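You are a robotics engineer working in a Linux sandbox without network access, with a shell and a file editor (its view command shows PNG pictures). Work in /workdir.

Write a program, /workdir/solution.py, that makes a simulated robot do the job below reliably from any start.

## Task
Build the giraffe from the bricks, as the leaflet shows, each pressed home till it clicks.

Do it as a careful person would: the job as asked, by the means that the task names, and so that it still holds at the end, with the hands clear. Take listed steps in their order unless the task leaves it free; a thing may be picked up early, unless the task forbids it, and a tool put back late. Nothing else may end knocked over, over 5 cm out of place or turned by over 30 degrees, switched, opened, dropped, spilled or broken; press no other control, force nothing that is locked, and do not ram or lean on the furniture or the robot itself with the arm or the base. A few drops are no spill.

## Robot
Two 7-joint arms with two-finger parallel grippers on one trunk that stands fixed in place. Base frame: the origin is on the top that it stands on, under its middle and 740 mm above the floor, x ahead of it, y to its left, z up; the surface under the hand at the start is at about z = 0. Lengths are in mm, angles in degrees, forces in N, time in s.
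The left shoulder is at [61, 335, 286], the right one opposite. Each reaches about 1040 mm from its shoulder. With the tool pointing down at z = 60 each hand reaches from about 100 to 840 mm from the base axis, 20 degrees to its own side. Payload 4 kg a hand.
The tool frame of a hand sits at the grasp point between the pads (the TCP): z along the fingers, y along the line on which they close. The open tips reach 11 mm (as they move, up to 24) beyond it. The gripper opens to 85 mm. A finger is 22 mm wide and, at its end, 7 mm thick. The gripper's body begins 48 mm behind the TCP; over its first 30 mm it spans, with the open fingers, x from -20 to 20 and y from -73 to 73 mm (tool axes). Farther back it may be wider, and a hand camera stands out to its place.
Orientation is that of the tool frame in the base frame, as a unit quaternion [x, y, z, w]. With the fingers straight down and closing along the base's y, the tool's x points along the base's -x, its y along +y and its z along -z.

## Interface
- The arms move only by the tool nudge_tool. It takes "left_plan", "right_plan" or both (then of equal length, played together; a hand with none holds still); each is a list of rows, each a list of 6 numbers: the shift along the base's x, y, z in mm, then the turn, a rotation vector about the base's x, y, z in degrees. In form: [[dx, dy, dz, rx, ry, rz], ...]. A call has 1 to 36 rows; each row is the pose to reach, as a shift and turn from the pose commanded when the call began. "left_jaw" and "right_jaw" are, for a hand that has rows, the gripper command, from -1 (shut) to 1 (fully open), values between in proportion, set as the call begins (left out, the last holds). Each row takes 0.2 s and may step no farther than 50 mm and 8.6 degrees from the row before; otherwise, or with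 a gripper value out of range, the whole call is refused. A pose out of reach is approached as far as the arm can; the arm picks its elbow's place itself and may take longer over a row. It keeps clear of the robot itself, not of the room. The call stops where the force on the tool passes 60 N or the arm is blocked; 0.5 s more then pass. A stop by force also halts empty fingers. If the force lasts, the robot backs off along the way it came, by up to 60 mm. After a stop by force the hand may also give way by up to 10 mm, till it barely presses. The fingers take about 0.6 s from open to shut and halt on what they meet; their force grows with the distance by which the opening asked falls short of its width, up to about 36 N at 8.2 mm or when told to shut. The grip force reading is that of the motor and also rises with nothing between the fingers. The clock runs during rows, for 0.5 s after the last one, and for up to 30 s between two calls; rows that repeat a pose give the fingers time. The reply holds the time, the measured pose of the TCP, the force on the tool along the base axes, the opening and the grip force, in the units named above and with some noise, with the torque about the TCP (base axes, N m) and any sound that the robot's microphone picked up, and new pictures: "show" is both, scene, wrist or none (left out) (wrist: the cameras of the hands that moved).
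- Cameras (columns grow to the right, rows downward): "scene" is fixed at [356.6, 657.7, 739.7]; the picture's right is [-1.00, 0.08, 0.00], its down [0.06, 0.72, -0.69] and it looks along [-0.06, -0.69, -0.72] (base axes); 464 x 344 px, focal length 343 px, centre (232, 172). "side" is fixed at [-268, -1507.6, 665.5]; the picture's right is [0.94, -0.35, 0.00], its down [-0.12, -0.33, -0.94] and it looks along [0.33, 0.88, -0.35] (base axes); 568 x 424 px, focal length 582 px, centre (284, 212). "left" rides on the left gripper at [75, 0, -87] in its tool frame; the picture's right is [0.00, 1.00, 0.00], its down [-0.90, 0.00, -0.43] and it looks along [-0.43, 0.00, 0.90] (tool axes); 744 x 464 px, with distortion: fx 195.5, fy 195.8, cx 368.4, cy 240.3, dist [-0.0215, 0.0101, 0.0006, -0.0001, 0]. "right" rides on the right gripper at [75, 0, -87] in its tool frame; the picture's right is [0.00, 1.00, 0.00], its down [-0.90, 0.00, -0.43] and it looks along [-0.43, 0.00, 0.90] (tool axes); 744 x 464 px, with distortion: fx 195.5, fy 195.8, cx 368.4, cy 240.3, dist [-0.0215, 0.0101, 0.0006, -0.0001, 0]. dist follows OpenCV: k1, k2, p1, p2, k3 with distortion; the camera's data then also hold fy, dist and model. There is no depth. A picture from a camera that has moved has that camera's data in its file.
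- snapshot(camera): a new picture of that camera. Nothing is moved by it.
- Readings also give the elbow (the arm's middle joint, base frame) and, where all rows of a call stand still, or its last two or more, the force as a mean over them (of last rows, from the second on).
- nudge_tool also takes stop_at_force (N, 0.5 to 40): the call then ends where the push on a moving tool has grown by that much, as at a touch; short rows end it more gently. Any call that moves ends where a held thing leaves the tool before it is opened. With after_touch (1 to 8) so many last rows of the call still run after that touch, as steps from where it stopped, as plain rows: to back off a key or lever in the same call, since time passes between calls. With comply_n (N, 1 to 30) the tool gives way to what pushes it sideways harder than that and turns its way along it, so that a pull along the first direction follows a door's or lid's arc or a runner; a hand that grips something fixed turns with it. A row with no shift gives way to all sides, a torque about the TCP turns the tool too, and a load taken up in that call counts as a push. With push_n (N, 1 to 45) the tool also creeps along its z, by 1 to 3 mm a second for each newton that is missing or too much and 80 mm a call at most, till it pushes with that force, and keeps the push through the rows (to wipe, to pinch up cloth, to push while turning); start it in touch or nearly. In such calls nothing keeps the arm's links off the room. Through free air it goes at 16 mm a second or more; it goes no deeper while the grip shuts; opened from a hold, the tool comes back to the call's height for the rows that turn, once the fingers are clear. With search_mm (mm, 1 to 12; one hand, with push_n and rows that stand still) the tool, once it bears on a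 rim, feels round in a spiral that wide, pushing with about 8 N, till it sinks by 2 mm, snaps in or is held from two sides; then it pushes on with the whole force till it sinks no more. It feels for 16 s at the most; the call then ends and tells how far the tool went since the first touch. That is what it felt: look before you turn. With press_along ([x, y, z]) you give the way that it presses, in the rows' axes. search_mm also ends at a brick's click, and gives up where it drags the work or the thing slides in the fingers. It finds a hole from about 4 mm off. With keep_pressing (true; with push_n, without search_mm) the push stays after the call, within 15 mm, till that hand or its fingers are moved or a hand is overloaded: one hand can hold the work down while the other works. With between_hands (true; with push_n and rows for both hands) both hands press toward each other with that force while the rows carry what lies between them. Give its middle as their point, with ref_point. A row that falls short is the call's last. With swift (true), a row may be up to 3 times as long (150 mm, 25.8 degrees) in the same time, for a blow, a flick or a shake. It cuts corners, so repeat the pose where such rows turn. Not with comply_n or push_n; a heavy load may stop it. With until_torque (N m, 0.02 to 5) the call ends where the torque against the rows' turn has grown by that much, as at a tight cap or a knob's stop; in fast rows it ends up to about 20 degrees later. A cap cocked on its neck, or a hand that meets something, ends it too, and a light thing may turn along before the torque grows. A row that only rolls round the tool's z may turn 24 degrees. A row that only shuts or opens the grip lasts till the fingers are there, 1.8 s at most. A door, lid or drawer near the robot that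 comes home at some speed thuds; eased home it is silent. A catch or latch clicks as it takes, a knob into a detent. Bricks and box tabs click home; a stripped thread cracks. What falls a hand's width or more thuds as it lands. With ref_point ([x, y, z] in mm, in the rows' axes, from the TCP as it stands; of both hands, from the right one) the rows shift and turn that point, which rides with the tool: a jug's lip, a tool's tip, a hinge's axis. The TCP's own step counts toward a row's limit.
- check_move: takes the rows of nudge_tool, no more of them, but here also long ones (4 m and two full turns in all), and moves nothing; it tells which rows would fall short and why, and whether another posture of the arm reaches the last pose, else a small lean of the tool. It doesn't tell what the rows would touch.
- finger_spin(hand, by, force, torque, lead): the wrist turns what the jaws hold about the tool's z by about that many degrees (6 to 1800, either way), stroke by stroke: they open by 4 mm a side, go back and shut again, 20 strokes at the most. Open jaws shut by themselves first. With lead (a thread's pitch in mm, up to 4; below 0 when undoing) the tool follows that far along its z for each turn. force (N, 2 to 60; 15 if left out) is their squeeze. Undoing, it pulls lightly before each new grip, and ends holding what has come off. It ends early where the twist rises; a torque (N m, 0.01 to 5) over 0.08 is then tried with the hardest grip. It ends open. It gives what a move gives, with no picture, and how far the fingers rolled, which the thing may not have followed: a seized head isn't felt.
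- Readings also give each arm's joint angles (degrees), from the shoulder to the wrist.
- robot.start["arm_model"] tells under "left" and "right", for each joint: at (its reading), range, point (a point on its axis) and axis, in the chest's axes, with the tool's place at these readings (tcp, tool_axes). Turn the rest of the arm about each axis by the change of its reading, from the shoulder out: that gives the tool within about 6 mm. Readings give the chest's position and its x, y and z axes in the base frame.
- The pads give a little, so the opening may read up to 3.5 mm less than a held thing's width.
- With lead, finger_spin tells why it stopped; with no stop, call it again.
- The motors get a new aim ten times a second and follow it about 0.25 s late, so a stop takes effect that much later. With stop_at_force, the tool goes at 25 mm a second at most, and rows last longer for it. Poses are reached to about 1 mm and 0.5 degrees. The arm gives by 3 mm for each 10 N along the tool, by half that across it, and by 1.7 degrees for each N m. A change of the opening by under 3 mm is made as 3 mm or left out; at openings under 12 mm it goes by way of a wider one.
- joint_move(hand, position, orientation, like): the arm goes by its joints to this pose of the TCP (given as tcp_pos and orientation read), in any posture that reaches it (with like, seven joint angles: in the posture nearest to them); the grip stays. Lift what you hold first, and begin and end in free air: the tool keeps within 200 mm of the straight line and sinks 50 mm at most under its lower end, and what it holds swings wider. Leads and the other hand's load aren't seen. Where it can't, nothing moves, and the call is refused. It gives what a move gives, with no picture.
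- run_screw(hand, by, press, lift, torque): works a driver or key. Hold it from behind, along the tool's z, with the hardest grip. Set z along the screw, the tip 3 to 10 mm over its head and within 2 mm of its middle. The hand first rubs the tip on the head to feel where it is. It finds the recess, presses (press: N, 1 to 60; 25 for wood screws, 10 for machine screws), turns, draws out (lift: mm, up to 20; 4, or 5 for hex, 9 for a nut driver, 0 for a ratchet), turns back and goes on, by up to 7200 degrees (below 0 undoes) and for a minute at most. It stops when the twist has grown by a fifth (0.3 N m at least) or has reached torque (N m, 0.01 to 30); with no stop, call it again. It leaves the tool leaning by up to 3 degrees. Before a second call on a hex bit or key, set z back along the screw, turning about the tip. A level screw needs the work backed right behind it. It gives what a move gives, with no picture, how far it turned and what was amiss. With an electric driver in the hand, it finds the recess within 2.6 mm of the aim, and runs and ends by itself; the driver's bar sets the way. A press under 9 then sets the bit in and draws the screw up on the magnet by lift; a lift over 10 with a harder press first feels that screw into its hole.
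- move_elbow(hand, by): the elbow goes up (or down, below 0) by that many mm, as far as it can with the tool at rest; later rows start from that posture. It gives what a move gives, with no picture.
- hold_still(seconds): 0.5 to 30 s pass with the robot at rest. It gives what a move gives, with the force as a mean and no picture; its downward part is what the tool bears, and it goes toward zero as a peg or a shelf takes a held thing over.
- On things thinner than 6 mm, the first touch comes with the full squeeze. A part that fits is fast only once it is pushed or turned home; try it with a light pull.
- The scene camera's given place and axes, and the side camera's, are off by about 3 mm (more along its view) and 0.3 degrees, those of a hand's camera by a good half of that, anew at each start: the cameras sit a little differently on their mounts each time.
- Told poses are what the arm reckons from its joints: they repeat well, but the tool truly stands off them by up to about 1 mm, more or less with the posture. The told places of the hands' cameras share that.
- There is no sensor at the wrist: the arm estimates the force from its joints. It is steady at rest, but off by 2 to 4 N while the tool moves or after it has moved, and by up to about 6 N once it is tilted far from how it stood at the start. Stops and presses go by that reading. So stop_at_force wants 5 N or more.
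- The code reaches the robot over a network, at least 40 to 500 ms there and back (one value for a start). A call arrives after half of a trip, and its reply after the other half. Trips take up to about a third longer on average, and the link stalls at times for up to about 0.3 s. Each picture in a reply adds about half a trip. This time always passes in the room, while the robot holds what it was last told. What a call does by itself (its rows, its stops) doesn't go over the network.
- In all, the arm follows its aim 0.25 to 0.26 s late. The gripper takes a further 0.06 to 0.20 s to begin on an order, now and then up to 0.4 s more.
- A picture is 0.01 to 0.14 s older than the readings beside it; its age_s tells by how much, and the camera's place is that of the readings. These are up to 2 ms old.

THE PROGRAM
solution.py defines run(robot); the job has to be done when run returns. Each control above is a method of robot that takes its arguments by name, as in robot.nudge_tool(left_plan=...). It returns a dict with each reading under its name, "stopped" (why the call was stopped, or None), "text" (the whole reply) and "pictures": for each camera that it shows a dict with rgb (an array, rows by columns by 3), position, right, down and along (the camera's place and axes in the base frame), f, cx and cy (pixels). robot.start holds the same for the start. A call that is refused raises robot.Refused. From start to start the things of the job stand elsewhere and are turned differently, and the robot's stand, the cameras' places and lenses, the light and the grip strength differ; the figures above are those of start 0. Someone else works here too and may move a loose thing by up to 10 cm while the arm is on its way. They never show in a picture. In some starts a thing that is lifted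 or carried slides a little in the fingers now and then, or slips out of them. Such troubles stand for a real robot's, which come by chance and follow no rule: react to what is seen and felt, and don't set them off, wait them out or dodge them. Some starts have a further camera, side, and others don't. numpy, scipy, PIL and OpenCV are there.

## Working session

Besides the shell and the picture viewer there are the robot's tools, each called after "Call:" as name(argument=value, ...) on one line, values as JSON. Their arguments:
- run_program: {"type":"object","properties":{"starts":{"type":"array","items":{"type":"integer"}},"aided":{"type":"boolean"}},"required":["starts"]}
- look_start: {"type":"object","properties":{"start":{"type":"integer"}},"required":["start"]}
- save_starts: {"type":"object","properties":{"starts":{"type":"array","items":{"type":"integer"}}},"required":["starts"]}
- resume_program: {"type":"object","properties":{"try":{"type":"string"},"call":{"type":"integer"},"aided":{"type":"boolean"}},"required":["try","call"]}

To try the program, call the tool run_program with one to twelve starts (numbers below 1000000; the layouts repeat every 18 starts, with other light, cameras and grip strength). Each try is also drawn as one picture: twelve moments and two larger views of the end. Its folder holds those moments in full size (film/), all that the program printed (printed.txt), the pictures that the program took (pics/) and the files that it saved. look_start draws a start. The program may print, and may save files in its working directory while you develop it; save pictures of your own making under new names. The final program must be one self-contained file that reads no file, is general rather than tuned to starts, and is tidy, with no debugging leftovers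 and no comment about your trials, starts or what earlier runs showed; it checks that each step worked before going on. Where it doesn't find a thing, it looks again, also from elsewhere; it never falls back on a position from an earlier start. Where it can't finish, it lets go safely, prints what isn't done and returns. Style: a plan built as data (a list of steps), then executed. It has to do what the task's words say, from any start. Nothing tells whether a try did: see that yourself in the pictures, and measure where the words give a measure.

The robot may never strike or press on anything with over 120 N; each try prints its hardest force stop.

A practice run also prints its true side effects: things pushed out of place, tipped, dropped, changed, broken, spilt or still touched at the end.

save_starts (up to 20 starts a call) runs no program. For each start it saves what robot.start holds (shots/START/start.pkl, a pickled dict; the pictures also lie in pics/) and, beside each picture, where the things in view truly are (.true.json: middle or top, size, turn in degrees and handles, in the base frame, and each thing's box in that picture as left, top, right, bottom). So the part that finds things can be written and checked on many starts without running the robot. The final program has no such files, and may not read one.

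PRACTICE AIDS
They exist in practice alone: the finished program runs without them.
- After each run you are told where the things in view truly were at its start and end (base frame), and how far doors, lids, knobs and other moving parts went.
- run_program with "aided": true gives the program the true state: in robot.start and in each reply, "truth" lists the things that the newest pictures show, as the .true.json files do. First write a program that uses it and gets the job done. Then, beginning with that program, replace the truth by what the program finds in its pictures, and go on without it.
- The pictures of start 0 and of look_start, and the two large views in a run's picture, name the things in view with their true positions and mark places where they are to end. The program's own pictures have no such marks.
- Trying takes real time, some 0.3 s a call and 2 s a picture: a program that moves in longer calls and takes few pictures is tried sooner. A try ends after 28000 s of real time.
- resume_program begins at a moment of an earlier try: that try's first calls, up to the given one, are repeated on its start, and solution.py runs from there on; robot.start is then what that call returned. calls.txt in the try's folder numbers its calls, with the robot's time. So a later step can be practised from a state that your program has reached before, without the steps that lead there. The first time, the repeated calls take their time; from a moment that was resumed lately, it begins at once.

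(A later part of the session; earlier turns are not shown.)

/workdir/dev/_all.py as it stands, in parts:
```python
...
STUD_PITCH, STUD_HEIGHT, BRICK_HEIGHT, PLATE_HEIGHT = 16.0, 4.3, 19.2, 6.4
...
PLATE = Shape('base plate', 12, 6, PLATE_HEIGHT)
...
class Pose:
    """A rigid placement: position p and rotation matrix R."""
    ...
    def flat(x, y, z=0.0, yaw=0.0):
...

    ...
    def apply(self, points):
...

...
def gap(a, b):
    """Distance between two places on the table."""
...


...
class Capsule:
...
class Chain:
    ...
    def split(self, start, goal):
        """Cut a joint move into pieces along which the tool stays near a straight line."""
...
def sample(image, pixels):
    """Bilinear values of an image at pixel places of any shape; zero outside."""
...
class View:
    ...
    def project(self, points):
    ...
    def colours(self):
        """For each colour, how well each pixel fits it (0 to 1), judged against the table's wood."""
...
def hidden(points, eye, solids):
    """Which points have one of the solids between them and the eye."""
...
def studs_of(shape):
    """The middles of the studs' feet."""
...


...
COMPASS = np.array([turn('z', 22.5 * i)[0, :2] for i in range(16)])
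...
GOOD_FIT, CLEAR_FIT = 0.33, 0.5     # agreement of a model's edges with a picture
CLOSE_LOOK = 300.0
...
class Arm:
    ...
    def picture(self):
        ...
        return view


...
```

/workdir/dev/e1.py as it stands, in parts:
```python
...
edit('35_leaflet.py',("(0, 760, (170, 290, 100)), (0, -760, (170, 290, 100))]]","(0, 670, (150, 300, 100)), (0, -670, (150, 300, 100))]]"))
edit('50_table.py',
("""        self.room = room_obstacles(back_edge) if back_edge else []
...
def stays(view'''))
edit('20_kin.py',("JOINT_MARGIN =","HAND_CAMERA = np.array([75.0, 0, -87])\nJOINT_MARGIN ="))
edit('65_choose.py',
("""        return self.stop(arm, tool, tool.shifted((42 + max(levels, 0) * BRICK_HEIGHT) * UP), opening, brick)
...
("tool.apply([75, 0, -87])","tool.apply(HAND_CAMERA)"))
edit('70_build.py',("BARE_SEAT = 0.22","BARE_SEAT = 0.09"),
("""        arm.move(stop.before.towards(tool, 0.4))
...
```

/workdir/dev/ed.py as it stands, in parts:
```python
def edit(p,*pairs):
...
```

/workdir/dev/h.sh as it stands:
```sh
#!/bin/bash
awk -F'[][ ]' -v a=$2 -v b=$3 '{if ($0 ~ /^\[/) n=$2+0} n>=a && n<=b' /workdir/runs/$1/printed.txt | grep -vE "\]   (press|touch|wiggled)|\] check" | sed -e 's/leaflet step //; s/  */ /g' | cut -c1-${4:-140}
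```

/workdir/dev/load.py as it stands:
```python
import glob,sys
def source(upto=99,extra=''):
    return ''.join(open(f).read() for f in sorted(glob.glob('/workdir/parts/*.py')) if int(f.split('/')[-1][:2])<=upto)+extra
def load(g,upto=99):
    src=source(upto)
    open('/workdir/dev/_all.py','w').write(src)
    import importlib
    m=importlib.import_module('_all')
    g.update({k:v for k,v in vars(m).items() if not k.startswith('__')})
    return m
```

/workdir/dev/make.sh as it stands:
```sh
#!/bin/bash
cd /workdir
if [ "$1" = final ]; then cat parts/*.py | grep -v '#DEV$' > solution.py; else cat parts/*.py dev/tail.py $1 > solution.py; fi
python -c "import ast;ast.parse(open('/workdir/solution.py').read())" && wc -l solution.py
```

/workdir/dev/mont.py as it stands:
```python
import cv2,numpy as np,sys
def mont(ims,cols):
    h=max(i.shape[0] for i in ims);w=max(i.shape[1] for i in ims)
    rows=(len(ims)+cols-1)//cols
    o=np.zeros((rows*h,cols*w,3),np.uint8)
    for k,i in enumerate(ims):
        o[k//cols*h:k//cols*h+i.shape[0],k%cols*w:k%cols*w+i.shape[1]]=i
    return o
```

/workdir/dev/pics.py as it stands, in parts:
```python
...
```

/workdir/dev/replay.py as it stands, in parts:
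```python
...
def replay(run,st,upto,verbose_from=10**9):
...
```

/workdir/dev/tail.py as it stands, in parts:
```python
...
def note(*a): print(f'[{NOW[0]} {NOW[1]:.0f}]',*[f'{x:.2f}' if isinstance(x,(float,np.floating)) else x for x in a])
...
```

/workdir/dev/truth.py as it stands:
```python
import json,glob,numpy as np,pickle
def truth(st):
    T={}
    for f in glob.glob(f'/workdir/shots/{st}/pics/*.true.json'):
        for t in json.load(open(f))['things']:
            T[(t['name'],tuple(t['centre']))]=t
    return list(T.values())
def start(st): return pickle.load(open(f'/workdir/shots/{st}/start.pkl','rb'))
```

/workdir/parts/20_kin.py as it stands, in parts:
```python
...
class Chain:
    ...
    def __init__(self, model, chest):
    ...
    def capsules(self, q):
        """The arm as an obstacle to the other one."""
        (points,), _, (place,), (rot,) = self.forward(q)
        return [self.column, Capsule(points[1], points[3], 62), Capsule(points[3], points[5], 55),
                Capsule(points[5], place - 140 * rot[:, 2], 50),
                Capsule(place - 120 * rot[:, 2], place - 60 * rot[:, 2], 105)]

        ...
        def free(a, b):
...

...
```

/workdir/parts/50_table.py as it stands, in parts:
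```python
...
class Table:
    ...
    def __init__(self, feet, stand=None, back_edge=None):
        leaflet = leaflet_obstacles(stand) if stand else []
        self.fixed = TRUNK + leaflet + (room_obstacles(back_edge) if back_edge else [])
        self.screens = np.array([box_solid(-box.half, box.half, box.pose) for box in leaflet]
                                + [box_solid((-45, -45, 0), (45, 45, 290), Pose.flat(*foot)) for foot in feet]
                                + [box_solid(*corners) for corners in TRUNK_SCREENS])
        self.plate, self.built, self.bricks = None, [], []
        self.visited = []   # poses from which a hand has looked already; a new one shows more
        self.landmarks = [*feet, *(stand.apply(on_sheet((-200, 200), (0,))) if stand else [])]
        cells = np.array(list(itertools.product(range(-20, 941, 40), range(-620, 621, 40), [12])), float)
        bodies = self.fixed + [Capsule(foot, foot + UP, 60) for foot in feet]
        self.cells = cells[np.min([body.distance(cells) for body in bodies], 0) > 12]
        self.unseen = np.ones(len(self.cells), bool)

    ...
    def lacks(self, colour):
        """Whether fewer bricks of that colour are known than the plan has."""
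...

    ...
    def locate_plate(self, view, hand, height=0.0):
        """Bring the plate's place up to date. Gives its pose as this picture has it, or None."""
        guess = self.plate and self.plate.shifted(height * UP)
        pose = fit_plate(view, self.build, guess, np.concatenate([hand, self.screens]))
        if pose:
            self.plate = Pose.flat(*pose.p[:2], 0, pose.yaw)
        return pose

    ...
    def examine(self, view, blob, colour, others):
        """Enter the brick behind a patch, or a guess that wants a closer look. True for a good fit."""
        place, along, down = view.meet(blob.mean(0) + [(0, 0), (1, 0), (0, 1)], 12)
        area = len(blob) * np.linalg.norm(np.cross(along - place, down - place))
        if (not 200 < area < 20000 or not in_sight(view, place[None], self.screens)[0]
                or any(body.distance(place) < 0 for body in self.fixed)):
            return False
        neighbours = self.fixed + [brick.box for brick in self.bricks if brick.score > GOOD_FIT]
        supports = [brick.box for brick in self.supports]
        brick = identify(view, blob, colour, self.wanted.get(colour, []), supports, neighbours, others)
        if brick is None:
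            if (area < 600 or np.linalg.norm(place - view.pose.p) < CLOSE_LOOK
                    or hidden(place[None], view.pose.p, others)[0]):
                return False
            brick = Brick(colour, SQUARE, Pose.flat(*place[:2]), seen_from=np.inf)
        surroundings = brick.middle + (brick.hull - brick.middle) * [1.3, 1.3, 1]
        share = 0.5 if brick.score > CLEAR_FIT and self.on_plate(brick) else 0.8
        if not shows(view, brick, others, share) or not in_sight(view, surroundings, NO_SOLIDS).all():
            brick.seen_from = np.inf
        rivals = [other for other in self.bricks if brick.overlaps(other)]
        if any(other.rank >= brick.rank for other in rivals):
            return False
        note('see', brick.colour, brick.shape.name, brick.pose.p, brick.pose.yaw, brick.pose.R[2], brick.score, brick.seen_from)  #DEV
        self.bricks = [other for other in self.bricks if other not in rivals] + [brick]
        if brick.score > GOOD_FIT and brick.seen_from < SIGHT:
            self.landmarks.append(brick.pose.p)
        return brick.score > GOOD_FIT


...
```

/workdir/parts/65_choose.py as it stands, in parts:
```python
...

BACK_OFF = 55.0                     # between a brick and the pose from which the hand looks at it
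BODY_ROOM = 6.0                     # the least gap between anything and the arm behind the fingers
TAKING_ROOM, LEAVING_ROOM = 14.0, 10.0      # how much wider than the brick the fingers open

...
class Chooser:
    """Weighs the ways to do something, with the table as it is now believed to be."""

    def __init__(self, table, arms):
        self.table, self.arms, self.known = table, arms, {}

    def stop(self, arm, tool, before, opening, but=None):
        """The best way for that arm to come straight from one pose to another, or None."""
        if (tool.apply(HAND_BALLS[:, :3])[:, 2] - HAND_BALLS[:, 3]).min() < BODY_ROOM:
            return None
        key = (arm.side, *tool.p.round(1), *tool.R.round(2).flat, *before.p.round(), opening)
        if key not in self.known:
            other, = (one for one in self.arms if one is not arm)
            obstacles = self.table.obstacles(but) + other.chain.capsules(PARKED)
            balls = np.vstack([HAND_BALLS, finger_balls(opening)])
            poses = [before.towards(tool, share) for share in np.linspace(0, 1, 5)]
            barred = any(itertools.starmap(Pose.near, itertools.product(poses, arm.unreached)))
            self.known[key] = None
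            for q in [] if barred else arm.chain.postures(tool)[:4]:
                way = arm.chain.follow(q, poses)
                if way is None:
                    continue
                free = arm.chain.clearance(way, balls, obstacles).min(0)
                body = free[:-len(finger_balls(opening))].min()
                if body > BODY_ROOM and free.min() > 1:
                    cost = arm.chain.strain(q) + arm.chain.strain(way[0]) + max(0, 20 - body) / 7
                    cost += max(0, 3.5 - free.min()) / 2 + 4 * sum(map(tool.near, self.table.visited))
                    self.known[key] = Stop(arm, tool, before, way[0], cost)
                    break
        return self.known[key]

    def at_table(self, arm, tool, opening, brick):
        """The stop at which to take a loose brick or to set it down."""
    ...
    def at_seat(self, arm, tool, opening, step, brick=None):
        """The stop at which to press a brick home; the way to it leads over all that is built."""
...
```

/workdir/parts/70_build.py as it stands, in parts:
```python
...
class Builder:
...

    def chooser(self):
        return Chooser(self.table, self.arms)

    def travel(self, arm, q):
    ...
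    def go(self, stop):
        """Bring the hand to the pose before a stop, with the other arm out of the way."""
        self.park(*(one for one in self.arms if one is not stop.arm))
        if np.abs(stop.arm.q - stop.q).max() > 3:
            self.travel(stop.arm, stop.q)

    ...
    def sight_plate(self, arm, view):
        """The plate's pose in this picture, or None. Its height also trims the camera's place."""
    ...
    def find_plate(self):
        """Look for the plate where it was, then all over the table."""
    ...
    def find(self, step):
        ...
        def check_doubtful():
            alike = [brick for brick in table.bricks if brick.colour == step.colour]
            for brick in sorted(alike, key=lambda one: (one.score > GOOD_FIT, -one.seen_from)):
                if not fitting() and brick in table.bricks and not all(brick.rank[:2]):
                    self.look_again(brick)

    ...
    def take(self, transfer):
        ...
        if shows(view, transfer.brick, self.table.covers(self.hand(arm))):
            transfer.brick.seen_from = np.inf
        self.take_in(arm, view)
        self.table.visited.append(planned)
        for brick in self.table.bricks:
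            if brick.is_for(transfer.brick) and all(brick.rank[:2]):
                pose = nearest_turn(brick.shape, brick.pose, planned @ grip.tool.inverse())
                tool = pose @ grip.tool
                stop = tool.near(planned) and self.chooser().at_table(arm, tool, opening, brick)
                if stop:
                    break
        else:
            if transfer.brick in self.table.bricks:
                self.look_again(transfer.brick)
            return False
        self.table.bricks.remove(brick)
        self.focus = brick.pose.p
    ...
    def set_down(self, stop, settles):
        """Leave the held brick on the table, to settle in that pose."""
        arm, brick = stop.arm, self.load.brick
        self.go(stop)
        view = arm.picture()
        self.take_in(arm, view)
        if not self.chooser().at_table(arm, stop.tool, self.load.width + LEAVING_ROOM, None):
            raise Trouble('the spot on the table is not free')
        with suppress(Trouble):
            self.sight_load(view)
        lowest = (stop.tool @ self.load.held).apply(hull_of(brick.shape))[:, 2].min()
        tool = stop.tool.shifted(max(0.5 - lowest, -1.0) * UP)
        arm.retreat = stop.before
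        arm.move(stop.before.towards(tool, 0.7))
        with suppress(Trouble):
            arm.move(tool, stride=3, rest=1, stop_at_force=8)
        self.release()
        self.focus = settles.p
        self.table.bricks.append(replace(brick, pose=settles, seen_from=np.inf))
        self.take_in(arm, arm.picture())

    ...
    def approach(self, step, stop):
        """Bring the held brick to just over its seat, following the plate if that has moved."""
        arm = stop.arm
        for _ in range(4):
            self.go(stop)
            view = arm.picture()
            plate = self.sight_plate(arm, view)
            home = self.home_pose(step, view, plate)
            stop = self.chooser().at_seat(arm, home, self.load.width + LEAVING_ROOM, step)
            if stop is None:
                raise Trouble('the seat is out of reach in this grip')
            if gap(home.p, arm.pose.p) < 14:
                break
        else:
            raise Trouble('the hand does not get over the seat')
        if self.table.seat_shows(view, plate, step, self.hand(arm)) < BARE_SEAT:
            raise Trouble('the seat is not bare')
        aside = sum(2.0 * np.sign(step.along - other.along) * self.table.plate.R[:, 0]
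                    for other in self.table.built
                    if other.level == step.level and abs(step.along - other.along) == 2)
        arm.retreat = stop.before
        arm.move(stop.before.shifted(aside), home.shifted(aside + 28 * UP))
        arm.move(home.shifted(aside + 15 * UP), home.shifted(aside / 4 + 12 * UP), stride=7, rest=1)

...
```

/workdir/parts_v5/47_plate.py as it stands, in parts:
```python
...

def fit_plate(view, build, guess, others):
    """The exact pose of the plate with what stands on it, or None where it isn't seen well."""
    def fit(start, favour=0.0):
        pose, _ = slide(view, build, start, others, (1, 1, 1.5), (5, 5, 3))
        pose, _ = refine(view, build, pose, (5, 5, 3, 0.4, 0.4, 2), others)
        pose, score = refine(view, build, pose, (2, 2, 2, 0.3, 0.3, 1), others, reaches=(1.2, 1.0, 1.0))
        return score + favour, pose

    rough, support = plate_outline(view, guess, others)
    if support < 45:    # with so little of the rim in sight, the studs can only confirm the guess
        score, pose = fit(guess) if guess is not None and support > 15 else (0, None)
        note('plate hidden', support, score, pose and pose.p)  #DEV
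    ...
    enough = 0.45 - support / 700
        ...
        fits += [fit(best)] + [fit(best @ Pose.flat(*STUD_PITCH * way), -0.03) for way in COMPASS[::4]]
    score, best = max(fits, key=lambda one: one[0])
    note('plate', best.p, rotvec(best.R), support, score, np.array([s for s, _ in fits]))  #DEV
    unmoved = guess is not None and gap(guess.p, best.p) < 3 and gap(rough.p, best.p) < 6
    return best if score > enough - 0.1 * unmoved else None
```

```bash
cd /workdir/dev; cat > guard.py <<'E'
import pickle,numpy as np,glob,re
from scipy.spatial.transform import Rotation as Ro
np.set_printoptions(precision=2,suppress=True,linewidth=200)
rows=[]
for f in sorted(glob.glob('/workdir/runs/0[12][0-9]_*/out.pkl')):
    if f.split('/')[3][:3]<'012': continue
    for n,c,a,r in pickle.load(open(f,'rb')):
        if c not in('nudge_tool','joint_move') or 'refused' in r: continue
        s=a.get('hand') or ('left' if 'left_plan' in a else 'right')
        p=np.array(r[s+'_tcp_pos']);R=Ro.from_quat(r[s+'_orientation']).as_matrix()
        bad='would meet' in r['text']
        for cy in(335,-335):
            d=np.array([61,cy,0])-p;d[2]=0
            ds=[np.hypot(*((p-k*R[:,2])[:2]-[61,cy])) for k in(0,60,120,200)]
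            if p[2]<200 and (min(ds)<140 or bad and ds[0]<300): rows.append((min(ds),f.split('/')[3],n,s,'own' if (cy>0)==(s=='left') else 'other',bad,p.round(),np.round(ds),(R.T@d).round(),r[s+'_grip_width'],re.findall(r'short by [\d.]+',r['text'])))
pickle.dump(rows,open('/tmp/guard.pkl','wb'))
seen=set()
for r in sorted(rows,key=lambda r:r[0]):
    key=(r[1],r[2]//12,r[5])
    if key in seen: continue
    seen.add(key);print(*r[1:])
E
python guard.py | head -50
```

```text
018_start114 358 right other False [ 19. 250.  28.] [ 94. 113. 132. 158.] [-78. -45.  28.] 45.6 []
021_start40 307 right other False [ 88. 239.  28.] [100. 116. 134. 159.] [-74.  61.  27.] 31.5 []
019_start39 220 right own True [ 147. -283.   33.] [101. 121. 153. 204.] [ 16. -97.  20.] 46.3 ['short by 7.0']
019_start39 258 right own True [ 147. -283.   34.] [101. 121. 152. 203.] [ 17. -97.  19.] 46.3 ['short by 8.0']
019_start39 297 right own True [ 148. -284.   34.] [101. 121. 153. 203.] [ 17. -97.  20.] 46.3 ['short by 8.0']
019_start39 277 right own True [ 148. -284.   35.] [101. 121. 153. 203.] [ 17. -97.  20.] 46.3 ['short by 9.0']
019_start39 232 right own True [ 148. -283.   33.] [101. 121. 153. 204.] [ 16. -97.  20.] 46.3 ['short by 7.0']
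019_start39 208 right own True [ 148. -283.   32.] [101. 121. 153. 204.] [ 16. -97.  20.] 46.3 ['short by 7.0']
014_start22 340 right other False [ 96. 240.  31.] [101. 107. 113. 122.] [-67. -75.  10.] 46.5 []
019_start39 244 right own True [ 148. -284.   34.] [101. 121. 153. 204.] [ 16. -98.  20.] 46.3 ['short by 8.0']
017_start111 297 right own False [ 147. -282.   27.] [101. 121. 152. 203.] [ 16. -98.  19.] 46.4 []
019_start39 196 right own True [ 148. -284.   33.] [101. 122. 153. 204.] [ 17. -98.  20.] 46.3 ['short by 8.0']
021_start39 134 right own False [ 149. -284.   30.] [102. 122. 154. 205.] [ 17. -98.  20.] 45.5 []
022_start48 52 right other False [128. 257.  28.] [103. 123. 144. 171.] [-96.  -3.  35.] 46.0 []
019_start39 243 right own False [ 154. -291.   56.] [103. 127. 160. 212.] [ 23. -97.  27.] 46.3 []
014_start23 283 left other False [ 120. -250.   28.] [103. 119. 140. 171.] [38. 94. 22.] 46.4 []
018_start114 360 right other False [ 20. 240.  83.] [103. 122. 141. 168.] [-87. -45.  32.] 31.7 []
019_start39 276 right own False [ 155. -291.   56.] [103. 127. 160. 212.] [ 23. -97.  27.] 46.3 []
019_start39 296 right own False [ 155. -291.   56.] [103. 127. 160. 212.] [ 23. -97.  27.] 46.3 []
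021_start41 320 left other False [ 117. -248.   27.] [104. 126. 155. 198.] [35. 93. 30.] 46.5 []
019_start39 231 right own False [ 155. -291.   57.] [104. 128. 162. 214.] [ 23. -97.  28.] 46.3 []
019_start39 219 right own False [ 155. -291.   56.] [104. 128. 162. 214.] [ 23. -97.  28.] 46.3 []
019_start39 207 right own False [ 155. -290.   56.] [104. 128. 161. 214.] [ 23. -98.  28.] 46.3 []
019_start39 257 right own False [ 155. -290.   56.] [104. 127. 161. 213.] [ 23. -98.  28.] 46.3 []
019_start39 195 right own False [ 155. -290.   56.] [104. 128. 161. 213.] [ 23. -98.  27.] 46.3 []
023_start57 121 left other False [ 137. -262.   27.] [105. 126. 146. 174.] [-99.  -3.  36.] 46.4 []
018_start114 378 right other False [ 67. 229.  28.] [106. 126. 149. 184.] [ 53. -87.  31.] 31.7 []
019_start39 273 right own False [ 162. -297.   76.] [108. 134. 168. 221.] [ 29. -99.  34.] 46.3 []
022_start48 290 right other False [146. 404.  28.] [109. 125. 146. 177.] [ 42. -98.  24.] 31.6 []
022_start50 417 left own False [107. 435.  27.] [110. 147. 185. 236.] [81. 28. 68.] 46.4 []
023_start50 375 left own False [107. 435.  28.] [110. 148. 186. 237.] [82. 29. 68.] 46.4 []
023_start57 119 left other False [ 140. -258.   60.] [111. 131. 152. 179.] [-104.   -2.   38.] 46.4 []
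021_start45 276 left other False [ 162. -289.   85.] [111. 111. 111. 111.] [-80. -77.  -0.] 0.0 []
021_start39 130 right own False [ 168. -301.   80.] [112. 139. 174. 228.] [  33. -100.   39.] 41.6 []
021_start45 360 left other False [ 164. -288.   31.] [113. 119. 125. 134.] [-80. -78.  11.] 45.6 []
017_start110 235 right other False [ 43. 223.  31.] [113. 118. 122. 129.] [-55.  99.   8.] 46.4 []
021_start45 356 left other False [ 163. -284.   87.] [114. 120. 127. 136.] [-84. -76.  12.] 41.7 []
021_start45 290 left other False [ 167. -292.   86.] [114. 120. 127. 136.] [-82.  78.  12.] 46.4 []
022_start49 429 right other True [120. 235.  73.] [116. 115. 115. 115.] [-63. -97.  -1.] 45.5 ['short by 11.0']
022_start48 285 right other False [158. 398.  81.] [115. 133. 155. 188.] [ 53. -98.  30.] 41.6 []
022_start49 427 right other False [118. 235.  85.] [115. 116. 116. 117.] [-63. -97.   1.] 45.5 []
023_start49 400 right other False [121. 236.  85.] [116. 116. 117. 117.] [-64. -97.   1.] 31.6 []
023_start49 393 right other False [119. 234.  85.] [116. 116. 116. 116.] [-62. -98.   0.] 41.5 []
022_start47 321 right other False [173. 297.  32.] [118. 126. 133. 144.] [-109.  -43.   15.] 31.5 []
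023_start47 321 right other False [174. 297.  31.] [119. 127. 135. 146.] [-110.  -43.   16.] 45.5 []
022_start49 439 right other False [125. 235.  32.] [119. 129. 141. 157.] [-65. -97.  19.] 45.5 []
022_start56 301 left other False [ 118. -230.   30.] [120. 120. 120. 119.] [-56. 106.  -1.] 31.7 []
022_start56 299 left other False [ 118. -229.   64.] [120. 120. 120. 119.] [-56. 106.  -1.] 45.5 []
023_start56 308 left other True [ 118. -229.   63.] [120. 120. 121. 121.] [-56. 106.   0.] 45.5 ['short by 7.0']
023_start56 306 left other False [ 118. -229.   63.] [120. 121. 121. 121.] [-56. 107.   0.] 45.5 []
```

```bash
cd /workdir/dev; cat > e2.py <<'E'
from ed import *
edit('47_plate.py',
('''def fit_plate(view''','''def best_rival(view, pose, others):
    """The pose one stud off that puts the most studs on green instead of on wood, and by how many."""
    contrast = view.colours['green'] - view.colours['wood']
    marks = np.vstack([studs_of(PLATE) + [x, y, 0] for x in (-3, 3) for y in (-3, 3)])

    def cover(one):
        points = one.apply(marks)
        return sample(contrast, view.project(points[~hidden(points, view.pose.p, others)])).sum() / 4

    rival = max((pose @ Pose.flat(*STUD_PITCH * way) for way in COMPASS[::4]), key=cover)
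    return rival, cover(rival) - cover(pose)


def fit_plate(view'''),
('''    score, best = max(fits, key=lambda one: one[0])
    note(''','''    score, best = max(fits, key=lambda one: one[0])
    rival, lead = best_rival(view, best, others)
    if lead > 0.5:
        score, best = max([(0.8 * score, best), fit(rival)], key=lambda one: one[0])
        note('rival', lead, score)  #DEV
    note('''))
edit('50_table.py',
('''        self.plate, self.built, self.bricks = None, [], []
''','''        self.plate, self.built, self.bricks = None, [], []
        self.plate_sure = False     # whether the plate can't be off by a whole stud
'''),
('''        pose = fit_plate(view, self.build, guess, np.concatenate([hand, self.screens]))
        if pose:
''','''        others = np.concatenate([hand, self.screens])
        pose = fit_plate(view, self.build, guess, others)
        if pose:
            close = np.linalg.norm(pose.p - view.pose.p) < CLOSE_LOOK + self.height / 2
            self.plate_sure = ((self.plate_sure and gap(pose.p, guess.p) < 5)
                               or (close and best_rival(view, pose, others)[1] < -2))
'''),
('''        surroundings = brick.middle''','''        if brick.score <= GOOD_FIT and self.plate and gap(place, self.plate.p) > 600:
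            return False
        surroundings = brick.middle'''))
edit('20_kin.py',("Capsule(points[1], points[3], 62)","Capsule(points[1], points[3], 68)"))
edit('65_choose.py',
('''    def __init__(self, table, arms):
        self.table, self.arms, self.known = table, arms, {}
''','''    def __init__(self, table, arms, room):
        self.table, self.arms, self.room, self.known = table, arms, room, {}
'''),
("HAND_BALLS[:, 3]).min() < BODY_ROOM","HAND_BALLS[:, 3]).min() < self.room"),
("if body > BODY_ROOM and free.min() > 1:","if body > self.room and free.min() > self.room / 6:"),
("""BODY_ROOM = 6.0                     # the least gap between anything and the arm behind the fingers
""","""PLANNED_ROOM, LEAST_ROOM = 6.0, 2.5         # the gap between anything and the arm behind the fingers
"""),
("BACK_OFF = 55.0                     #","BACK_OFF = 55.0                             #"))
edit('70_build.py',
('''    def chooser(self):
        return Chooser(self.table, self.arms)
''','''    def chooser(self, room=PLANNED_ROOM):
        return Chooser(self.table, self.arms, room)
'''),
("self.chooser().at_table(arm, tool, opening, brick)","self.chooser(LEAST_ROOM).at_table(arm, tool, opening, brick)"),
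("self.chooser().at_table(arm, stop.tool,","self.chooser(LEAST_ROOM).at_table(arm, stop.tool,"),
("self.chooser().at_seat(arm, home,","self.chooser(LEAST_ROOM).at_seat(arm, home,"),
("        if np.abs(stop.arm.q - stop.q).max() > 3:","        if np.abs(stop.arm.q - stop.q).max() > 3 or gap(stop.arm.pose.p, stop.before.p) > 8:"),
("""        for _ in range(4):
            self.go(stop)
            view = arm.picture()
            plate = self.sight_plate(arm, view)
""","""        for attempt in range(5):
            self.go(stop)
            view = arm.picture()
            plate = self.sight_plate(arm, view)
            if attempt == 0 and not (plate and self.table.plate_sure):
                self.find_plate()
                continue
"""),
("""            for brick in sorted(alike, key=lambda one: (one.score > GOOD_FIT, -one.seen_from)):
""","""            lacking = table.lacks(step.colour)
            for brick in sorted(alike, key=lambda one: ((one.score > GOOD_FIT) == lacking, -one.seen_from)):
"""))
E
python e2.py; cd ..; grep -n "Chooser(" dev/dry.py dev/relaytest.py; grep -n BODY_ROOM parts/*.py; cat dev/dry.py
```

```text
dev/dry.py:25:            ch=Chooser(tb,arms);c=[b for b in tb.bricks if b.is_for(step)]
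import sys,time;sys.path.insert(0,'dev')
from load import *;M=load(globals());G=vars(M)
from truth import *
M.note=lambda *a:None;M.record=lambda *a:None
def kind(t):
    n=t['name'];c='lime' if 'light green' in n else n.split()[0]
    return c,(SLOPE if 'sloped' in n else FOUR if 'four' in n else SIX if 'six' in n else SQUARE)
class R: pass
def setup(st):
    s=start(st);r=R();r.start=s;link=Link(r);arms=[Arm(link,h) for h in('left','right')]
    stand=find_leaflet([View(s['pictures'][k]) for k in('scene','left','right')])
    tb=Table([a.chain.foot for a in arms],stand,find_back_edge([View(p) for p in s['pictures'].values()],stand))
    for t in truth(st):
        P=Pose.flat(*t['centre'][:2],0,t['yaw'])
        if 'plate' in t['name']: tb.plate=P
        else: tb.bricks.append(Brick(*kind(t),P,.6,200));tb.landmarks.append(P.p)
    return link,arms,tb
def put(link,arm,q):
    p=arm.chain.pose(q);link.readings[arm.side+'_joint angles']=q;link.readings[arm.side+'_tcp_pos']=p.p
if __name__=='__main__':
  for st in map(int,sys.argv[1:]):
    link,arms,tb=setup(st);rng=np.random.default_rng(0);out=[];t0=time.time()
    for step in PLAN:
        for k in range(4):
            ch=Chooser(tb,arms);c=[b for b in tb.bricks if b.is_for(step)]
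            if not c: out.append('unknown');tr=None;break
            o=[t for t in (ch.direct(b,step) for b in c) if t]
            tr=min(o,key=lambda t:t.cost) if o else next((t for t in (ch.relay(b,step,rng) for b in c) if t),None)
            if tr is None: out.append(f'FAIL({step},{c[0].pose.p[:2]})');tb.bricks.remove(c[0]);break
            a=tr.take.arm;o=[x for x in arms if x is not a][0]
            for arm,q in ((o,o.parked),(a,tr.take.q),(a,tr.leave.q)):
                oth=[x for x in arms if x is not arm][0];B=np.vstack([HAND_BALLS,finger_balls(46)]);ob=tb.overhead()+oth.chain.capsules(oth.q)
                w=arm.chain.route(arm.q,q,B,ob,rng)
                if w is None: out.append('NOWAY')
                else:
                    W=[arm.q]+w;c=min(arm.chain.clearance(np.linspace(u,v,40),B,tb.fixed[-5:-2]).min() for u,v in zip(W,W[1:]))
                    if c<8: out.append(f'wall{c:.0f}')
                put(link,arm,q)
            pit=round(np.degrees(np.arccos(min(1,-tr.take.tool.R[2,2]))))
            if tr.settles: tr.brick.pose=tr.settles;out.append(f'({a.side[0]}{pit})')
            else:
                tb.bricks.remove(tr.brick);out.append(a.side[0].upper()+(str(pit) if pit else '')+('x' if abs(tr.leave.tool.R[:,1]@tb.plate.R[:,0])>.7 else ''));break
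        tb.built.append(step)
    print(st,' '.join(out),round(time.time()-t0),flush=True)
```

```bash
cd /workdir; sed -i 's/Chooser(tb,arms)/Chooser(tb,arms,PLANNED_ROOM)/' dev/dry.py; grep -n "Chooser" dev/relaytest.py; dev/make.sh; export OMP_NUM_THREADS=1; (cd dev; python -c "
from replay import *
b=replay(23,71,27,verbose_from=25);print(b.table.plate.p,b.table.plate_sure,b.asked)" ) ; (python dev/dry.py 0 1 2 3 4 5 6 7 8 > /tmp/d1.txt 2>&1 & python dev/dry.py 9 10 11 12 13 14 15 16 17 > /tmp/d2.txt 2>&1; wait); cat /tmp/d1.txt /tmp/d2.txt | cut -c1-200 | head -70
```

```text
2282 solution.py
25 rival 1.25 0.6717335127006182
25 plate [384.2  95.5  -4. ] [  0.7   0.9 173.7] 73.53025817871094 0.6717335127006182 [0.7 0.7]
25 look_at [384.2  95.5  20. ] 210 right
diverged at 26 nudge_tool joint_move
[384.2  95.5   0. ] False ('joint_move', {'hand': 'right', 'position': [423.47405556140274, 96.0474280575448, 142.9999999999999], 'like': [49.40069487634486, 42.01368367660206, 0.0, 75.67234175024316, 0.004157394053464714, 62.31740977029693, 131.3430780875659], 'orientation': [-0.006490341726735558, 0.9999789375103209, -1.7396954519881395e-16, 9.931909309913729e-18]})
0 Lx Lx Lx Lx L L R R L L L R L8x L8 R 5
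1 Lx R8 R R R16 L R R R L L L R16x L R 6
2 Lx Lx Rx Rx L L R R L L Lx Rx R16x L L 5
3 Rx R8 R R R (l20) R R R R R8 L R8 Lx L L 6
4 Rx R R R R8 R8 R R R16 L R R16x Lx L L 5
5 Lx Lx Lx Lx Lx R L L L L L8 (l40) L8 L8x L L 8
6 Lx R8 R8 Lx Lx L L L L R L R8 L8 L (r40) L 7
7 Lx Rx R Lx L8x L (l40) L L L R R R16x R L R 8
8 Rx L L Lx L L R R L R R L L L R 3
9 Lx Lx Lx Lx Lx L8 R R R R L (r30) L L8x R R 5
10 L L R Rx Rx R8 R R R L L L L8x R R 4
11 Rx Rx Rx Rx Rx L L L L L L8 L R8x R R 4
12 Lx Lx (r20) Rx Rx Rx R R R R8 L L R16x L L8 L 5
13 L L R R R L L L L L L R8x L L R8 4
14 R Lx L8 Lx L L R R L16 R L L (l40) L L R 5
15 Rx R Lx Lx Lx L R R R R Rx Rx Lx L R 3
16 Rx R8 R R R R (l40) R R L L L R R R L 4
17 wall3 R Rx R16 Rx R16x R R R R8 L L L8x L8 R L 4
```

```bash
cd /workdir; dev/h.sh 023_start56 420 545 190 | grep -vE "\] (plate|home|seat|placed)"; cat parts/55_grips.py
```

```text
[421 827] !! joint_move stopped (right hand): the held thing left the tool; the commanded pose is now the measured one thud
10, brown sloped brick: stopped (right hand): the held thing left the tool; the commanded pose is now the measured one
[423 829] look_at [233.36 -4.86 173.6 ] 210 right
[425 831] see brown sloped brick [363.71 212.37 -0.03] 88.09 [-0. 0. 1.] 0.29 467.33
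[427 835] look_at [340. 260. 12.] 250 right
[429 841] see brown sloped brick [362.83 218.57 15.23] 90.25 [-0.67 0. -0.74] 0.63 258.10
[429 841] transfer 10, brown sloped brick left [362.83 218.57 15.23] tool z [-0. 0.64 -0.77] to [ 380. -104.92 0. ] [-0. -0.83 -0.56]
[438 859] last look False 0.45 0.63
[442 868] refused it found no way there; nothing moved {'position': array([380. , -51.2, 80.5]), 'like': array([ 21.6, 48.1, 0.6, 126.3, 72.6, -54.5, -6.6])}
[445 874] load [-10.37 0.83 23.5 ] 0.58 free [-1.57 0.39 -4.68] [ 0.04 -0.93 0.28] 0.64 1.12
[450 887] see brown sloped brick [385.55 -76.13 15.11] 74.29 [-0.67 0. -0.74] 0.47 185.59
[450 887] transfer 10, brown sloped brick left [385.55 -76.13 15.11] tool z [ 0.17 0.62 -0.77] to [ 380. -104.92 0. ] [-0. -0.83 -0.56]
[458 910] last look False 0.31 0.47
[464 926] load [-7.24 1.37 27.16] 0.41 free [7.17 0.54 0.8 ] [ 0.25 -30.23 0.36] 0.64 0.87
[469 939] see brown sloped brick [384.25 -93.24 15.07] 74.45 [-0.67 -0. -0.74] 0.53 190.68
[469 939] transfer 10, brown sloped brick left [384.25 -93.24 15.07] tool z [ 0.17 0.62 -0.77] to [ 380. -104.92 0. ] [-0. -0.83 -0.56]
[475 963] last look False 0.35 0.53
[479 972] !! joint_move stopped (left hand): the held thing left the tool; the commanded pose is now the measured one thud
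10, brown sloped brick: stopped (left hand): the held thing left the tool; the commanded pose is now the measured one
[481 974] look_at [232.97 -8.02 173.6 ] 210 left
[485 983] look_at [ 420. -380. 12.] 250 right
[490 997] see brown sloped brick [ 607.3 -310.65 0.09] 74.18 [-0. 0. 1.] 0.34 350.67
[490 997] transfer 10, brown sloped brick right [ 607.3 -310.65 0.09] tool z [ 0. 0. -1.] to None [ 0. 0. -1.]
[493 1001] see brown sloped brick [ 609. -303.47 15.21] 76.66 [-0.67 0. -0.74] 0.58 182.10
[493 1001] transfer 10, brown sloped brick right [ 609. -303.47 15.21] tool z [ 0. 0. -1.] to [380. -84.38 15.26] [-0. -0. -1.]
[498 1015] see brown sloped brick [ 606.63 -303.34 23.59] -102.20 [-0. 0. -1.] 0.59 164.88
[498 1015] transfer 10, brown sloped brick right [ 606.63 -303.34 23.59] tool z [ 0.04 0.17 -0.98] to [ 391.05 -111.05 15.26] [-0.56 0.56 -0.62]
[501 1019] see brown sloped brick [ 606.85 -304.26 15.11] 76.66 [-0.67 -0. -0.74] 0.54 191.55
[501 1019] transfer 10, brown sloped brick right [ 606.85 -304.26 15.11] tool z [-0.04 -0.17 -0.98] to [380. -84.38 15.26] [-0. -0.17 -0.98]
[505 1034] see brown sloped brick [ 609.82 -303.6 15.13] 74.97 [-0.67 0. -0.74] 0.58 180.36
[507 1036] last look True 0.58 0.58
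[514 1049] load [-4.22 0.54 11.87] 0.63 free [ 11.71 -0.21 -10.61] [ 0.23 18.56 -0.32] 0.81 0.36
[519 1055] see brown sloped brick [381.01 -84.34 15.04] 89.94 [-0.67 0. -0.74] 0.74 179.92
[519 1055] transfer 10, brown sloped brick right [381.01 -84.34 15.04] tool z [ 0. 0.64 -0.77] to [376.52 -96.52 0. ] [-0.59 0.59 -0.56]
[525 1067] last look False 0.50 0.74
[528 1072] refused it found no way there; nothing moved {'position': array([ 414.4, -134.4, 80.5]), 'like': array([ 1.9, 57.6, 0.9, 87.3, -37.8, 82.9, 155.7])}
[531 1083] load [-9.82 -0.88 24.09] 0.65 free [ 3.71 1.71 -16.05] [ -0.06 -31.35 -0.07] 0.91 0.69
[536 1092] see brown sloped brick [375.9 -97.53 -0.1 ] 133.39 [-0. 0. 1.] 0.57 213.78
[536 1092] transfer 10, brown sloped brick right [375.9 -97.53 -0.1 ] tool z [ 0. -0. -1.] to None [-0. -0. -1.]
[540 1102] see brown sloped brick [376.62 -98.21 0.01] 133.66 [-0. -0. 1.] 0.69 192.08
[542 1105] last look True 0.72 0.69
# ---------------------------------------------------------------------------------------------
# Ways to hold a brick
# ---------------------------------------------------------------------------------------------

PAD_HALF_WIDTH, WIDEST_GRIP = 11.0, 66.0
TIPS_OVER_STUDS, TIPS_OVER_TABLE, TIPS_AT_LIP = 6.5, 2.5, 1.7
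AXES = np.vstack([np.eye(3), -np.eye(3)])


@dataclass(frozen=True, eq=False)
class Grip:
    tool: Pose      # the tool in the brick's frame
    width: float


def grip_on(shape, rot, ups, margin, along=0.0):
    """The grip with the tool turned by rot, its tips that margin above whatever the brick lies on.

    All is in the brick's frame; ups are the directions that point up while it is held.
    """
    size = shape.size + STUD_HEIGHT * UP
    closing = np.abs(rot[:, 1]).argmax()
    anchor = np.array([along, 0, shape.height / 2])
    if closing == 2:
        anchor += [-STUD_PITCH / 2 * shape.sloped, 0, STUD_HEIGHT / 2]
    depth = 10.0
    for up in ups:
        room = anchor @ up - (hull_of(shape) @ up).min() - margin - PAD_HALF_WIDTH * abs(rot[:, 0] @ up)
        depth = min(depth, room / max(-rot[:, 2] @ up, 0.1))
    return Grip(Pose(anchor + (depth - tip_reach(size[closing])) * rot[:, 2], rot), size[closing])


def closing_axes(shape):
    """The brick's axes along which the fingers can close on it and turn it over."""
    narrow = shape.size[0] < WIDEST_GRIP and not shape.sloped
    return [axis for axis in AXES if narrow or axis[0] == 0]


def turns_needed(shape, up):
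    """How often a brick has to be taken and turned until it is upright, given which way is up."""
    if up[2] > 0.99:
        return 0
    pivot = unit(np.cross(up, UP))
    return 1 if up[2] > -0.8 and any(axis @ pivot > 0.9 for axis in closing_axes(shape)) else 2


def steady_ups(shape):
    """The brick's directions that can point up when it is set down."""
    if shape.sloped:
        return [rest.R[2].round(6) for rest in rests_of(shape) if rest.R[2, 2] > -0.99]
    return list(AXES)


def sinks_to(shape, goal, up):
    """Whether a brick that is let go with one direction up is sure to sink until the goal is up."""
    angles = np.linspace(0, np.arccos(np.clip(goal @ up, -1, 1)) + np.radians(8), 12)
    ups = np.outer(np.cos(angles), goal) + np.outer(np.sin(angles), unit(up - goal * (goal @ up)))
    heights = ups @ corners_of(shape).mean((0, 1)) - (hull_of(shape) @ ups.T).min(0)
    return bool((np.diff(heights) > 0).all())


def bite(shape, grip):
    """The area in mm2 with which a pad lies on the brick."""
    pad = itertools.product(np.arange(-10.5, 11), [0], tip_reach(grip.width) - np.arange(0.5, 20))
    faces = model_of(shape).solids[0]
    return int((grip.tool.apply(list(pad)) @ faces[:, :3].T < faces[:, 3]).all(1).sum())


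def ways_to_turn(shape, up):
    """Ways to take a lying brick and set it down no farther from upright, the best first.

    Each is a grip, the tool's pitch at the end, and the brick's direction that is up in the end.
    """
    margins = TIPS_OVER_TABLE, TIPS_OVER_STUDS, TIPS_OVER_STUDS + PLATE_HEIGHT
    ways, end = [], (shape.length / 2 - 1) * STUD_PITCH
    for axis, pitch, goal in itertools.product(closing_axes(shape), range(-70, 41, 10), steady_ups(shape)):
        if abs(axis @ up) > 0.5 or axis @ goal or turns_needed(shape, goal) > turns_needed(shape, up):
            continue
        down = unit(axis * (axis @ up) - up)
        rot = np.c_[np.cross(axis, down), axis, down] @ turn('y', -pitch)
        full = np.degrees(np.arctan2(-rot[:, 0] @ goal, -rot[:, 2] @ goal))
        for slack in (0, 15, 30, 42, 50) if goal @ up < 0.5 else (0,):
            ending = full - np.sign(full - pitch) * slack
            last_up = (tool_down(0, ending) @ rot.T)[2]
            if not -72 < ending < 42 or (slack and not sinks_to(shape, goal, last_up)):
                continue
            for margin, along in itertools.product(margins, {0} if axis[0] else {0, end, -end}):
                grip = grip_on(shape, rot, [up, last_up], margin, along)
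                area = bite(shape, grip)
                effort = (abs(pitch + 10) + abs(ending + 10) + 1.3 * slack + 30 * abs(axis[2])
                          + margin + abs(along) + max(0, 260 - area) / 4)
                if area > 80:
                    ways.append((turns_needed(shape, goal), effort, grip, ending, goal))
    ways = [way[2:] for way in sorted(ways, key=lambda way: way[:2])]
    if shape.sloped and not turns_needed(shape, up):    # the last resort: by its back and its low front lip
        ways += [(grip_on(shape, tool_down(side, pitch), [UP], TIPS_AT_LIP), pitch, UP)
                 for pitch in (0, 10, -10, 20, -20, 30, -30, -40) for side in (90, 270)]
    return ways


def held_balls(shape, held):
    """Balls in the tool frame that cover a held brick."""
    feet = studs_of(replace(shape, sloped=False)) * [1, 1, 0.6]
    return np.c_[held.apply(feet), np.full(len(feet), 15)]
```

```bash
cd /workdir/dev; OMP_NUM_THREADS=1 python pics.py 023_start56 438:272,160,472,360 445:272,160,472,360 450:272,160,472,360 464:272,160,472,360 531:272,160,472,360 536:272,160,472,360; python - <<'E'
import pickle,numpy as np
np.set_printoptions(precision=1,suppress=True,linewidth=200)
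for n,c,a,r in pickle.load(open('/workdir/runs/023_start56/out.pkl','rb')):
    if (438<=n<=450 or 458<=n<=469 or 525<=n<=536) and c!='snapshot' and 'refused' not in r:
        s='left' if n<500 else 'right'
        print(n,c[:5],r[s+'_tcp_pos'],r[s+'_grip_width'],r[s+'_wrist_force'],r['stopped'],r.get('heard'))
E
```

```text
439 nudge [362.5, 196.7, 27.3] 45.5 [1.0, -1.8, 2.2] None None
440 nudge [362.8, 195.9, 28.0] 31.7 [1.2, -1.9, -0.1] None None
441 nudge [363.2, 177.4, 79.4] 31.7 [0.6, -1.1, -1.5] None None
442 joint [406.4, -237.4, 510.9] 31.7 [0.7, 3.6, -0.2] None None
443 joint [484.0, -175.9, 229.7] 31.7 [-2.3, 1.8, 2.4] None None
444 joint [380.0, -51.6, 80.2] 31.7 [-1.2, -0.7, 2.0] None None
446 nudge [379.5, -69.9, 50.1] 31.7 [-1.7, 0.9, 4.2] None None
447 nudge [380.2, -76.7, 37.6] 31.7 [-1.2, 1.4, 1.9] None None
448 nudge [380.2, -76.7, 37.7] 41.9 [-2.8, 0.5, 4.2] None None
449 nudge [379.9, -50.8, 80.6] 41.9 [0.3, -0.6, 3.6] None None
459 nudge [379.2, -97.7, 27.1] 46.1 [1.4, -2.0, 2.3] None None
460 nudge [379.1, -97.9, 27.3] 31.7 [1.4, -1.8, 2.2] None None
461 nudge [374.5, -115.7, 79.7] 31.7 [0.6, -0.9, 0.6] None None
462 joint [354.1, -370.9, 447.0] 31.7 [0.7, 3.0, -0.2] None None
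463 joint [379.5, -51.1, 80.4] 31.7 [0.4, -2.1, 2.6] None None
465 nudge [379.6, -69.4, 46.2] 31.7 [-0.2, 1.8, 2.5] None None
466 nudge [379.4, -76.7, 32.4] 31.7 [-1.5, 1.5, 1.9] None None
467 nudge [379.9, -76.8, 32.4] 41.9 [-1.4, 1.4, 3.6] None None
468 nudge [380.0, -50.7, 80.3] 41.9 [-0.1, 0.9, 1.8] None None
526 nudge [382.0, -106.8, 27.4] 45.5 [2.2, -2.4, 3.3] None None
527 nudge [381.9, -106.9, 27.5] 31.7 [2.5, -2.5, 3.1] None None
528 nudge [381.4, -126.0, 79.0] 31.7 [3.4, -2.5, 2.1] None None
529 joint [414.1, -94.2, 90.1] 31.7 [1.8, -2.4, 3.5] None None
530 joint [415.0, -134.4, 80.6] 31.7 [1.5, -1.2, 3.3] None None
532 nudge [402.1, -121.4, 46.4] 31.7 [2.1, -1.7, 3.5] None None
533 nudge [396.5, -115.6, 31.9] 31.7 [1.3, -2.4, 3.1] None None
534 nudge [396.6, -115.7, 31.9] 41.9 [1.4, -2.3, 3.1] None None
535 nudge [414.7, -134.4, 80.8] 41.9 [0.5, -1.9, 3.2] None None
```

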